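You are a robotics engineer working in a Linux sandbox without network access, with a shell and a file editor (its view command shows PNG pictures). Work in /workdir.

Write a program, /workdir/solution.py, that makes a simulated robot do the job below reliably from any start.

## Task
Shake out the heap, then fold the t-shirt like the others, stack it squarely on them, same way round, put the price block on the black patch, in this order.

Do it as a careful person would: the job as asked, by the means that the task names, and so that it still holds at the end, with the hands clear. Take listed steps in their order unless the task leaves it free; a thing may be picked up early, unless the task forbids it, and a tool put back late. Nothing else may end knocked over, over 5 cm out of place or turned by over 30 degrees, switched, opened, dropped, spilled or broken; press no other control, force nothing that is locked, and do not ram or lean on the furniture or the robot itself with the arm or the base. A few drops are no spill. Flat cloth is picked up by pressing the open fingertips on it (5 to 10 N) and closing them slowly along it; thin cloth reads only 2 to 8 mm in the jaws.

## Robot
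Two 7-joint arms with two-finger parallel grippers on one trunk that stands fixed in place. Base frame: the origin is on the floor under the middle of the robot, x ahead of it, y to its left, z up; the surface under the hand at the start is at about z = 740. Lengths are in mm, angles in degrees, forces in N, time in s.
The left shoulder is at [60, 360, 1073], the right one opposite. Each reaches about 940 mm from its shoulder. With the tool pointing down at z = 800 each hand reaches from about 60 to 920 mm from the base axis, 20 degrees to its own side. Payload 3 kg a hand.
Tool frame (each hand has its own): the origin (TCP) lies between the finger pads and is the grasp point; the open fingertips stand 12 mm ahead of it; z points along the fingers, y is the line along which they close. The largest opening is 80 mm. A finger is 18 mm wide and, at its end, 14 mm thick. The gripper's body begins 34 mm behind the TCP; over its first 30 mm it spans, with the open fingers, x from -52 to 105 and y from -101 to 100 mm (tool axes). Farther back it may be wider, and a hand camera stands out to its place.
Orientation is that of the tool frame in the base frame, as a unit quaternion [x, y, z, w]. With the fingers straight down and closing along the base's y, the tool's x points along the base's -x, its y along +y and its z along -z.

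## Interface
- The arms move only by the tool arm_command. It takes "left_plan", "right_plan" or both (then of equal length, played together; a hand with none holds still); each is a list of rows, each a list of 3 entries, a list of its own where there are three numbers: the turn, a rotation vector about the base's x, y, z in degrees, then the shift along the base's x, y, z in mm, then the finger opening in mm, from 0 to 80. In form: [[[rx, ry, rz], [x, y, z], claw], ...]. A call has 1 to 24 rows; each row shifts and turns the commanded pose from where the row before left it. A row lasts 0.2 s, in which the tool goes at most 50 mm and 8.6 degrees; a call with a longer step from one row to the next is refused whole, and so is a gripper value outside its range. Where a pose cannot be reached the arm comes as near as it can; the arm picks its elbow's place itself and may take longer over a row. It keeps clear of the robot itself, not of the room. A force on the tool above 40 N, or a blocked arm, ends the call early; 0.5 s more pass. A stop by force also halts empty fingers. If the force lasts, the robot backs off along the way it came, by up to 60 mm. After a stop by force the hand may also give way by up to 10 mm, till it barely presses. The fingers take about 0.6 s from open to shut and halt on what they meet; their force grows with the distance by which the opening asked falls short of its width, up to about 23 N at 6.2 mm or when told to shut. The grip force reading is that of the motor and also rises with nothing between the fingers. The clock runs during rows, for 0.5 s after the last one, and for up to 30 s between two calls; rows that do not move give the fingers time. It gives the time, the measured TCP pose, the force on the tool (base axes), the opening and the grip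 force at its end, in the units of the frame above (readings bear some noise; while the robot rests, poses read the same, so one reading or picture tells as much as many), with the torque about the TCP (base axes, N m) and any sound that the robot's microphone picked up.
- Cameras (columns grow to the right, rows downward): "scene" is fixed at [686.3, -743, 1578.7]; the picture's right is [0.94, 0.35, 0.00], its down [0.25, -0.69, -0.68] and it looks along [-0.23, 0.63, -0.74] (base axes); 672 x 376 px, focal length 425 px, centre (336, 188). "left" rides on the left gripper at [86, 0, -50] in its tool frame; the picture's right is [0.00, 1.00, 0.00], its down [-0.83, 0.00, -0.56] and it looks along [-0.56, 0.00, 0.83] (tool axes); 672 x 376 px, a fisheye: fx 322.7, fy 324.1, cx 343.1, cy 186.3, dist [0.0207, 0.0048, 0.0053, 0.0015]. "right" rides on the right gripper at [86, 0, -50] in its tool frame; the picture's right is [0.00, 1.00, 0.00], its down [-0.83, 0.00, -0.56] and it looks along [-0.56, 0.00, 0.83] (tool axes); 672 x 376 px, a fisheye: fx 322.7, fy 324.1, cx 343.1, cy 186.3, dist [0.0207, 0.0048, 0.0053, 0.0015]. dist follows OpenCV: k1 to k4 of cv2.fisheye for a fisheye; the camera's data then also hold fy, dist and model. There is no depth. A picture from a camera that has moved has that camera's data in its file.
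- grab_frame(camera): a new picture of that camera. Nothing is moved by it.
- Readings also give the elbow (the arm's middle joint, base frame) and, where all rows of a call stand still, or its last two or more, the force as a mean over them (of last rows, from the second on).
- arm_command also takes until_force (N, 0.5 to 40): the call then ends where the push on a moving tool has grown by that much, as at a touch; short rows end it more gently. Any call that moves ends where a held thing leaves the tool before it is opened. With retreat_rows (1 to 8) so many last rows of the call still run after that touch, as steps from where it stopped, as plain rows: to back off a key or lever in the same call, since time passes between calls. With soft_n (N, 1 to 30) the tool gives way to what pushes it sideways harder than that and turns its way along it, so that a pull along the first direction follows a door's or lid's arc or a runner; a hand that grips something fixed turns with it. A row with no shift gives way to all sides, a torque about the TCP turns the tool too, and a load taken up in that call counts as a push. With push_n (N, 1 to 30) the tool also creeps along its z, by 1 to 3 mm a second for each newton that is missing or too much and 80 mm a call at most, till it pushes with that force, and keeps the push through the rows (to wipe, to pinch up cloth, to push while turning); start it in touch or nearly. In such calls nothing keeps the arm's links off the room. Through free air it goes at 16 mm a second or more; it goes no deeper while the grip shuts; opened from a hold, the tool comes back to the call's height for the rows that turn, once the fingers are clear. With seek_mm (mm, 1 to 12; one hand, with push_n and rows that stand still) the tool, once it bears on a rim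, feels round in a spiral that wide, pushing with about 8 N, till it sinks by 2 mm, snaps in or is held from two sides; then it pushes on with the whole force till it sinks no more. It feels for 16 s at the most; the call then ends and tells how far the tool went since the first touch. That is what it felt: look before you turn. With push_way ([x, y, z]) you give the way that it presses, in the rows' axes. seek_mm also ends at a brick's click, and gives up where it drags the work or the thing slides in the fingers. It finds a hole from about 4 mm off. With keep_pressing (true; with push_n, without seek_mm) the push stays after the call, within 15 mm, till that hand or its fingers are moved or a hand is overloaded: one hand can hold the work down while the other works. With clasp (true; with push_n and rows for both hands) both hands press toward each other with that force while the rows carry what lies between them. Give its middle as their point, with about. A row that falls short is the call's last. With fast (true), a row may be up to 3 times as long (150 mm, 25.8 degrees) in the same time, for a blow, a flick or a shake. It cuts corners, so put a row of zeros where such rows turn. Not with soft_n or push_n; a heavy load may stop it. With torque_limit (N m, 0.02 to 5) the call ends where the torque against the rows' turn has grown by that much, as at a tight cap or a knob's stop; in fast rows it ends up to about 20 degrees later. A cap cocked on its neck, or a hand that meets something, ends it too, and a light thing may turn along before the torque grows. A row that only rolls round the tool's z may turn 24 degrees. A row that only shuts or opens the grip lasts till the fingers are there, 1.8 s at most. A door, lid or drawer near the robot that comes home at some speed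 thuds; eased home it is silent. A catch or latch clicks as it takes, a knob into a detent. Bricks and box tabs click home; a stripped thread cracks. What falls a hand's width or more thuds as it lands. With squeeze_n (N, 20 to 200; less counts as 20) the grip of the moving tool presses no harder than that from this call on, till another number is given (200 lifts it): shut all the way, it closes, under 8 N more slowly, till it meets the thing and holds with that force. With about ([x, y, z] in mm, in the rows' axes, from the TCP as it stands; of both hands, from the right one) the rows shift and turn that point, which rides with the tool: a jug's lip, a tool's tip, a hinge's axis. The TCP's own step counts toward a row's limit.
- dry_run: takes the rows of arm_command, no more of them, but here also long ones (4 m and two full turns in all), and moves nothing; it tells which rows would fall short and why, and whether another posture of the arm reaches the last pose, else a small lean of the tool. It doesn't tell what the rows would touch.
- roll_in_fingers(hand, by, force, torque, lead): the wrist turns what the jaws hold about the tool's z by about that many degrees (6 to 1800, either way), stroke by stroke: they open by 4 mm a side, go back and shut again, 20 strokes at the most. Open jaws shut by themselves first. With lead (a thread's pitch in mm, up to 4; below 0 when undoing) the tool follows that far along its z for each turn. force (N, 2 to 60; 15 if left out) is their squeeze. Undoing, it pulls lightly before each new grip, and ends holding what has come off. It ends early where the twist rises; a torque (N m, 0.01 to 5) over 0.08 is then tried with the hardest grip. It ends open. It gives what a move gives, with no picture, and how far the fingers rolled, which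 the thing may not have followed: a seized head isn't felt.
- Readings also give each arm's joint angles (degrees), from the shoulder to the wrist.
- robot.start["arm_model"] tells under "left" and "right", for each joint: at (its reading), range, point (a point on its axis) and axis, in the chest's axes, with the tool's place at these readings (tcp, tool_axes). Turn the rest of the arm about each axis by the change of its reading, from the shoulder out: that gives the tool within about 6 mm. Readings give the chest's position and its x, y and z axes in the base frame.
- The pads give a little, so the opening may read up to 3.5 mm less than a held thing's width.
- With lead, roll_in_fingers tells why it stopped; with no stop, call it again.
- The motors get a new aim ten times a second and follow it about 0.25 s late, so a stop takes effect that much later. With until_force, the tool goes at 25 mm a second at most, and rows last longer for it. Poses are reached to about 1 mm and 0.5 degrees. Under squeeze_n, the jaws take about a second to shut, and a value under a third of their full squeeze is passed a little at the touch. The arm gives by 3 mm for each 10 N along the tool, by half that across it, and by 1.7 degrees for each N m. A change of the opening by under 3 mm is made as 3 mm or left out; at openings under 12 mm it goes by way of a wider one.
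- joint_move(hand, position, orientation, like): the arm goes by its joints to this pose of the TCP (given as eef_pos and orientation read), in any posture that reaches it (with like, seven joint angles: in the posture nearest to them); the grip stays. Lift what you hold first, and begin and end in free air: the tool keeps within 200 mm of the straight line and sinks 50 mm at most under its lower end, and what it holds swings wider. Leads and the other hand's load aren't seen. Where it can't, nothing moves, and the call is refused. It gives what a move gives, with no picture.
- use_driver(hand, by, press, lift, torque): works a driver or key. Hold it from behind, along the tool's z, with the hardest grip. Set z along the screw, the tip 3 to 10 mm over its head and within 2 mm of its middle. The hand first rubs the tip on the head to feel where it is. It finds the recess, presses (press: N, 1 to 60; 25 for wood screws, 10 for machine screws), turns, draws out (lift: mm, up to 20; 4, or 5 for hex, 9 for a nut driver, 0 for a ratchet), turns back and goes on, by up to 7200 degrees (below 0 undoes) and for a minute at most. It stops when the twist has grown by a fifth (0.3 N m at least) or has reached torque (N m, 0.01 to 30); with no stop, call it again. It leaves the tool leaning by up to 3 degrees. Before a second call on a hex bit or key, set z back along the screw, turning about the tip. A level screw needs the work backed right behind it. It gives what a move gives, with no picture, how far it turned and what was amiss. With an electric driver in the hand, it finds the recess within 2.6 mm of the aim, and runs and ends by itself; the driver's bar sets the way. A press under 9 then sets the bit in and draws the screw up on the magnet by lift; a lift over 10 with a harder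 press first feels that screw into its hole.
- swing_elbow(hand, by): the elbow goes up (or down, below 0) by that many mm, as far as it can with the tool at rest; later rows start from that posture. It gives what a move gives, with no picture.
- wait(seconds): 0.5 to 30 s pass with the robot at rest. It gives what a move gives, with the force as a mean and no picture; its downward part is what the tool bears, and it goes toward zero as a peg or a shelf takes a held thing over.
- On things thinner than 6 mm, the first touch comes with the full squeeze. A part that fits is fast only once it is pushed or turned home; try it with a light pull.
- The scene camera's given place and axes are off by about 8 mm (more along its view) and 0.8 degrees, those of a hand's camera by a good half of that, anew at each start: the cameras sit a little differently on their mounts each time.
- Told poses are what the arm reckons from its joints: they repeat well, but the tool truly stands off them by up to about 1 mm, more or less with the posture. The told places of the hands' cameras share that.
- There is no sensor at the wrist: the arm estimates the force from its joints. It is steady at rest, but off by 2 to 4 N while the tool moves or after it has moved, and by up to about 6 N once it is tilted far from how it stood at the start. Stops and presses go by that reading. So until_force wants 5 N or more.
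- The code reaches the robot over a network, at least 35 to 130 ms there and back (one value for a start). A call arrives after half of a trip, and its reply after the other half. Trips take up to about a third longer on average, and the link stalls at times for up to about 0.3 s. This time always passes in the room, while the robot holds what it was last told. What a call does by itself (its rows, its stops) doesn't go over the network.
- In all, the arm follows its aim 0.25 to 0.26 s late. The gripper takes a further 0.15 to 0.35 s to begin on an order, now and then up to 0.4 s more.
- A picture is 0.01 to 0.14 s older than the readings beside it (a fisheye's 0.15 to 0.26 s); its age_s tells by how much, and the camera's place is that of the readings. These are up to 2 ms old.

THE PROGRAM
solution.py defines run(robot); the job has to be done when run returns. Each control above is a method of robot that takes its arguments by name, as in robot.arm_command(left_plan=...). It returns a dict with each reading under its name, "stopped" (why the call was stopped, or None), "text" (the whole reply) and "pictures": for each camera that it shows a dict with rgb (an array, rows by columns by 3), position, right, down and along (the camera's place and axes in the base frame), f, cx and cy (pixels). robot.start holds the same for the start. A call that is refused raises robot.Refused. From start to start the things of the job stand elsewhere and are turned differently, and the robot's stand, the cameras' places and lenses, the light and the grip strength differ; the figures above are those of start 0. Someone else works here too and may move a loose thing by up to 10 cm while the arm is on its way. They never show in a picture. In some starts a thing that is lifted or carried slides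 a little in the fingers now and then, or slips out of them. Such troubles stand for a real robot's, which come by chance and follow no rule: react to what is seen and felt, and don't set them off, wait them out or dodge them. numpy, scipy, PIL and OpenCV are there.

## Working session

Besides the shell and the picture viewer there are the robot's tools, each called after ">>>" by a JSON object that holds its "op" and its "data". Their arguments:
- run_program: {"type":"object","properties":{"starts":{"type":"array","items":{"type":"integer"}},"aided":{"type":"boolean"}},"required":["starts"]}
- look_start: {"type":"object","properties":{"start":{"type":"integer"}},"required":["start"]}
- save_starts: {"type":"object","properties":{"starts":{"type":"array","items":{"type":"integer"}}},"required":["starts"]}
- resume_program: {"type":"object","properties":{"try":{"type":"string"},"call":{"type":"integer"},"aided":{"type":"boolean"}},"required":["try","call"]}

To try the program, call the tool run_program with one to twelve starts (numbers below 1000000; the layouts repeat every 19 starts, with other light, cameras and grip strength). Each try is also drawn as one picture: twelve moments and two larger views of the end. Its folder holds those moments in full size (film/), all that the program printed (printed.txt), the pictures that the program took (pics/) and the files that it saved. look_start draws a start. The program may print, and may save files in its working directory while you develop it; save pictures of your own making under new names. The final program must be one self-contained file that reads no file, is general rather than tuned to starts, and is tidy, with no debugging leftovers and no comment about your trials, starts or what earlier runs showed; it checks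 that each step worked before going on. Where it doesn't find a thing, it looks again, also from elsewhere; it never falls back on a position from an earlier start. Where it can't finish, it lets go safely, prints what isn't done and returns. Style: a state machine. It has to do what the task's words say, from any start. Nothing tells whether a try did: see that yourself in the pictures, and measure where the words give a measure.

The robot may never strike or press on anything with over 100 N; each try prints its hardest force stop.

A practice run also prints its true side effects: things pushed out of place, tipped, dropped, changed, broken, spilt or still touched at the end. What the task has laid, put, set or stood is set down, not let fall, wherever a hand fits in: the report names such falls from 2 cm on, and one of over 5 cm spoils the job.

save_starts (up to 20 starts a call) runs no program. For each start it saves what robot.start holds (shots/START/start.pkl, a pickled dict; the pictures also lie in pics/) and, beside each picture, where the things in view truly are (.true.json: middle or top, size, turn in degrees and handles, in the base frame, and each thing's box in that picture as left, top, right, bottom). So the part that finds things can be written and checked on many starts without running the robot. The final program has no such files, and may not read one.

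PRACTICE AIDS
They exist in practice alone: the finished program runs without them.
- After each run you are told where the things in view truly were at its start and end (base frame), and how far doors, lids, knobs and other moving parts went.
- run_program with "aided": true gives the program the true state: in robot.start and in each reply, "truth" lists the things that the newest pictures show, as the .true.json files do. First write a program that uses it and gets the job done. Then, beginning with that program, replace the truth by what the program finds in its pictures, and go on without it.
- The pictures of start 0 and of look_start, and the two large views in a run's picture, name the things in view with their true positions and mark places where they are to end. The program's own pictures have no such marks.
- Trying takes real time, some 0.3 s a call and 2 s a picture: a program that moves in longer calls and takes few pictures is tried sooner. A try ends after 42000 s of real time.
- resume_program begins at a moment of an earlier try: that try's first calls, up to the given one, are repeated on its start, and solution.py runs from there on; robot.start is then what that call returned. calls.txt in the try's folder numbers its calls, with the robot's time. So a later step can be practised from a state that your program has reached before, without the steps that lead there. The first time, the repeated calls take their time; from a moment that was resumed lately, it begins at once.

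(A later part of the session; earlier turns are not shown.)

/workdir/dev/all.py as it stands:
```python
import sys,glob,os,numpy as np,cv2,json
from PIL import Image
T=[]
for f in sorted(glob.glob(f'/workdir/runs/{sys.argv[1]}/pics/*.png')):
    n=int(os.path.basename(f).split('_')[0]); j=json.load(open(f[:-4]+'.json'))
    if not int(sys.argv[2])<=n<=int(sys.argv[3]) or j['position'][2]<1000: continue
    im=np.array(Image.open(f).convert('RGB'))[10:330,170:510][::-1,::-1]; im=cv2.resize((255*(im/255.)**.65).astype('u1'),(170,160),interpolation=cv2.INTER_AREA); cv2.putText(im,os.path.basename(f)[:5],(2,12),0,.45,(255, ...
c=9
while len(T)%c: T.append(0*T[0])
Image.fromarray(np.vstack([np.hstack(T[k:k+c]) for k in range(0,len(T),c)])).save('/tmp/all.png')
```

View /tmp/blk.png

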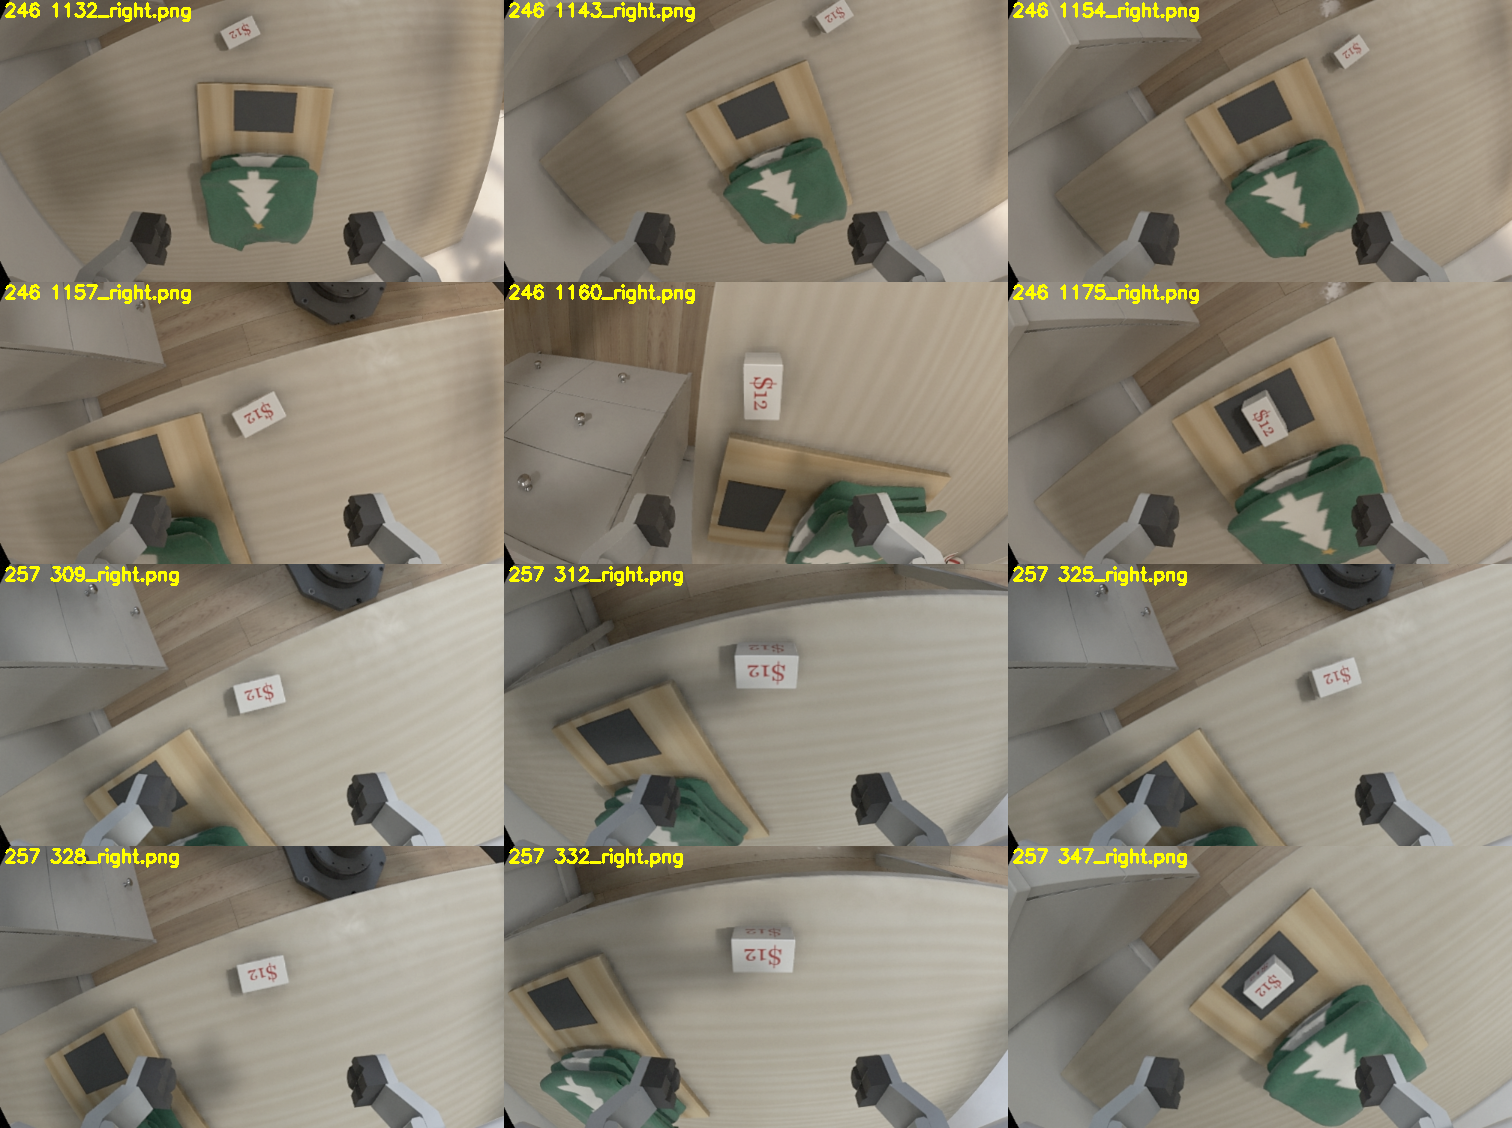

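View /tmp/all.png

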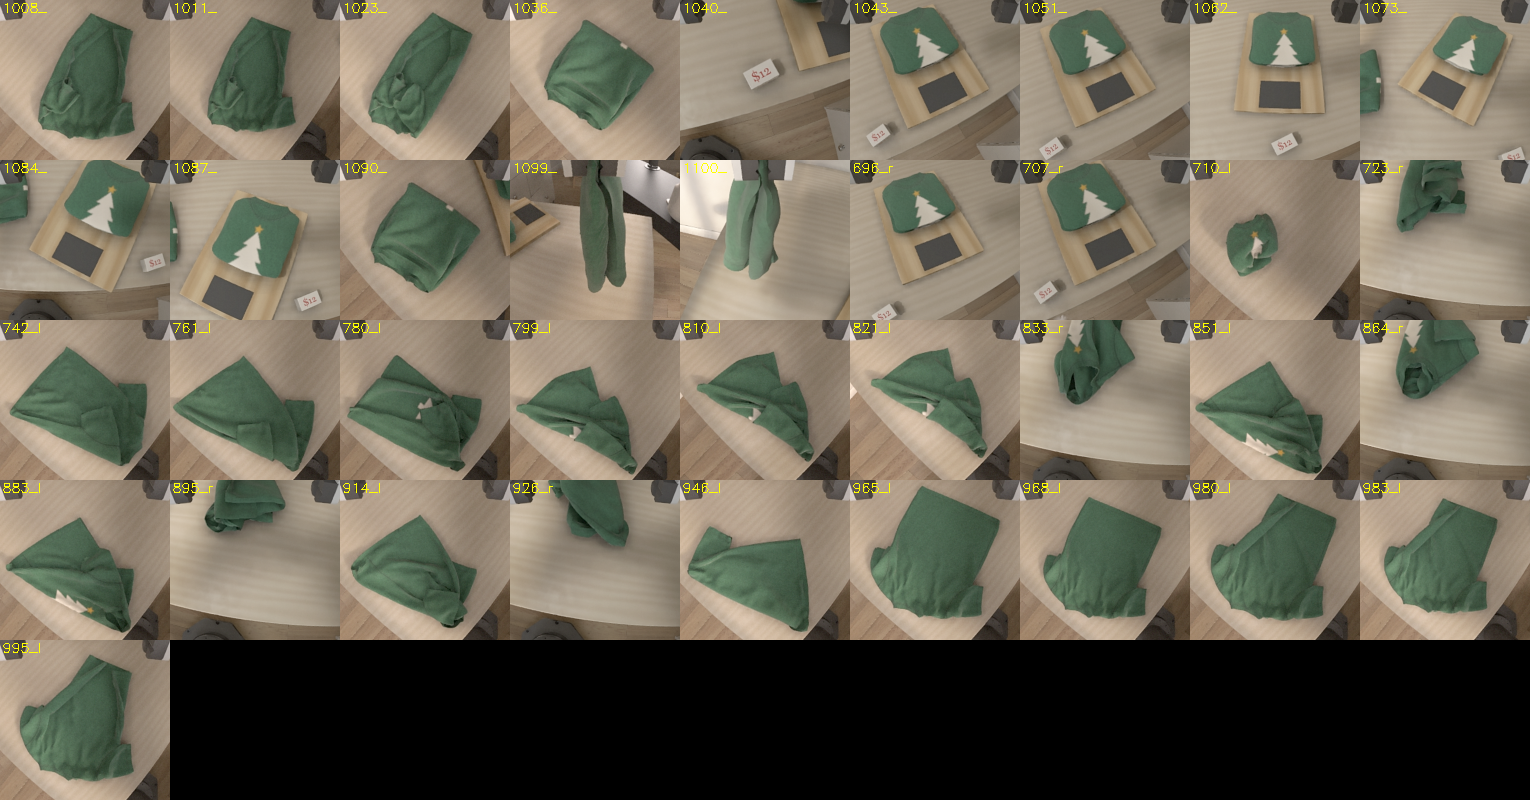

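```bash
cd /workdir && cp -r src dev/src_058; md5sum solution.py runs/058_start259/solution.py; wc -l solution.py; grep -nE "open\(|pickle|truth|[^.]log\(|TODO" solution.py; python3 dev/all.py 058_start258 14 345
```

```text
83594d01edfe7398ea11d4efcce62605  solution.py
83594d01edfe7398ea11d4efcce62605  runs/058_start259/solution.py
1490 solution.py
542:    def in_the_open(self, frame, half_width):
1247:        free = self.layout.in_the_open(work.moved(20, -125 * side), 25)
1279:        top, free = TABLE_Z + length + 12, self.layout.in_the_open(work, half)
```

View /tmp/all.png

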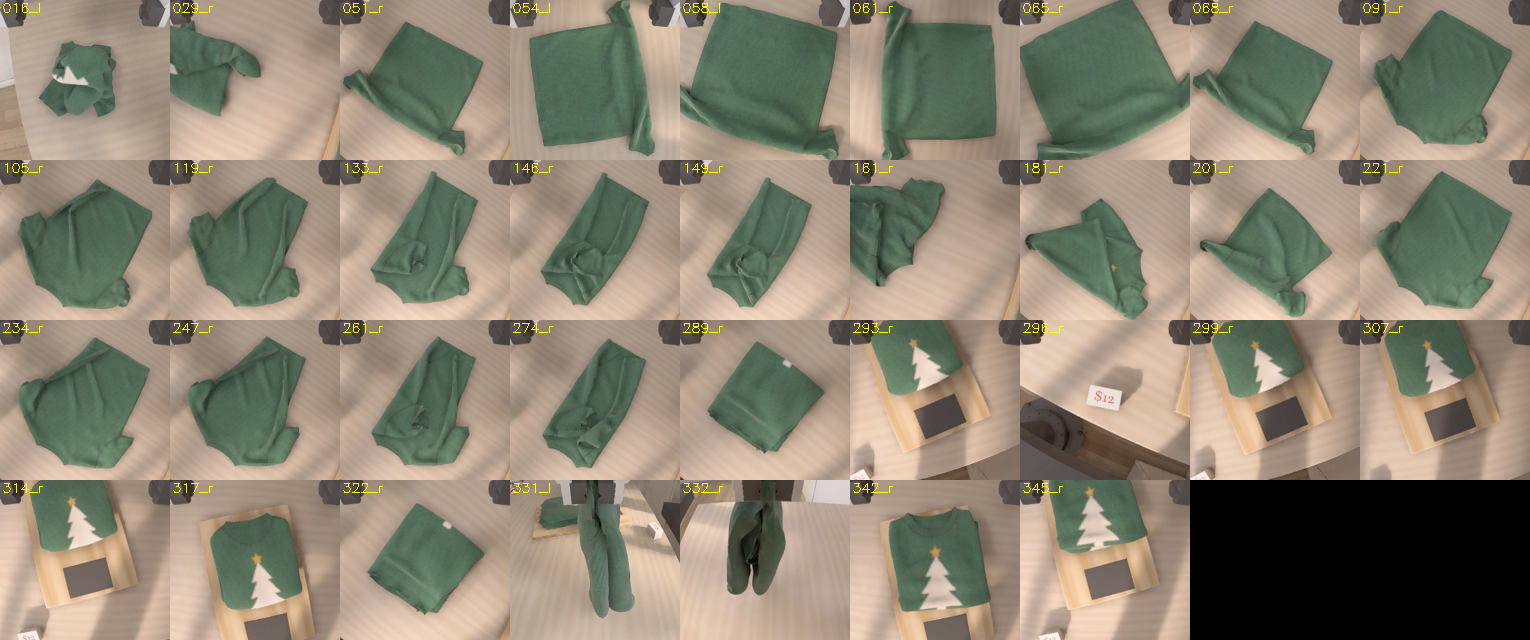

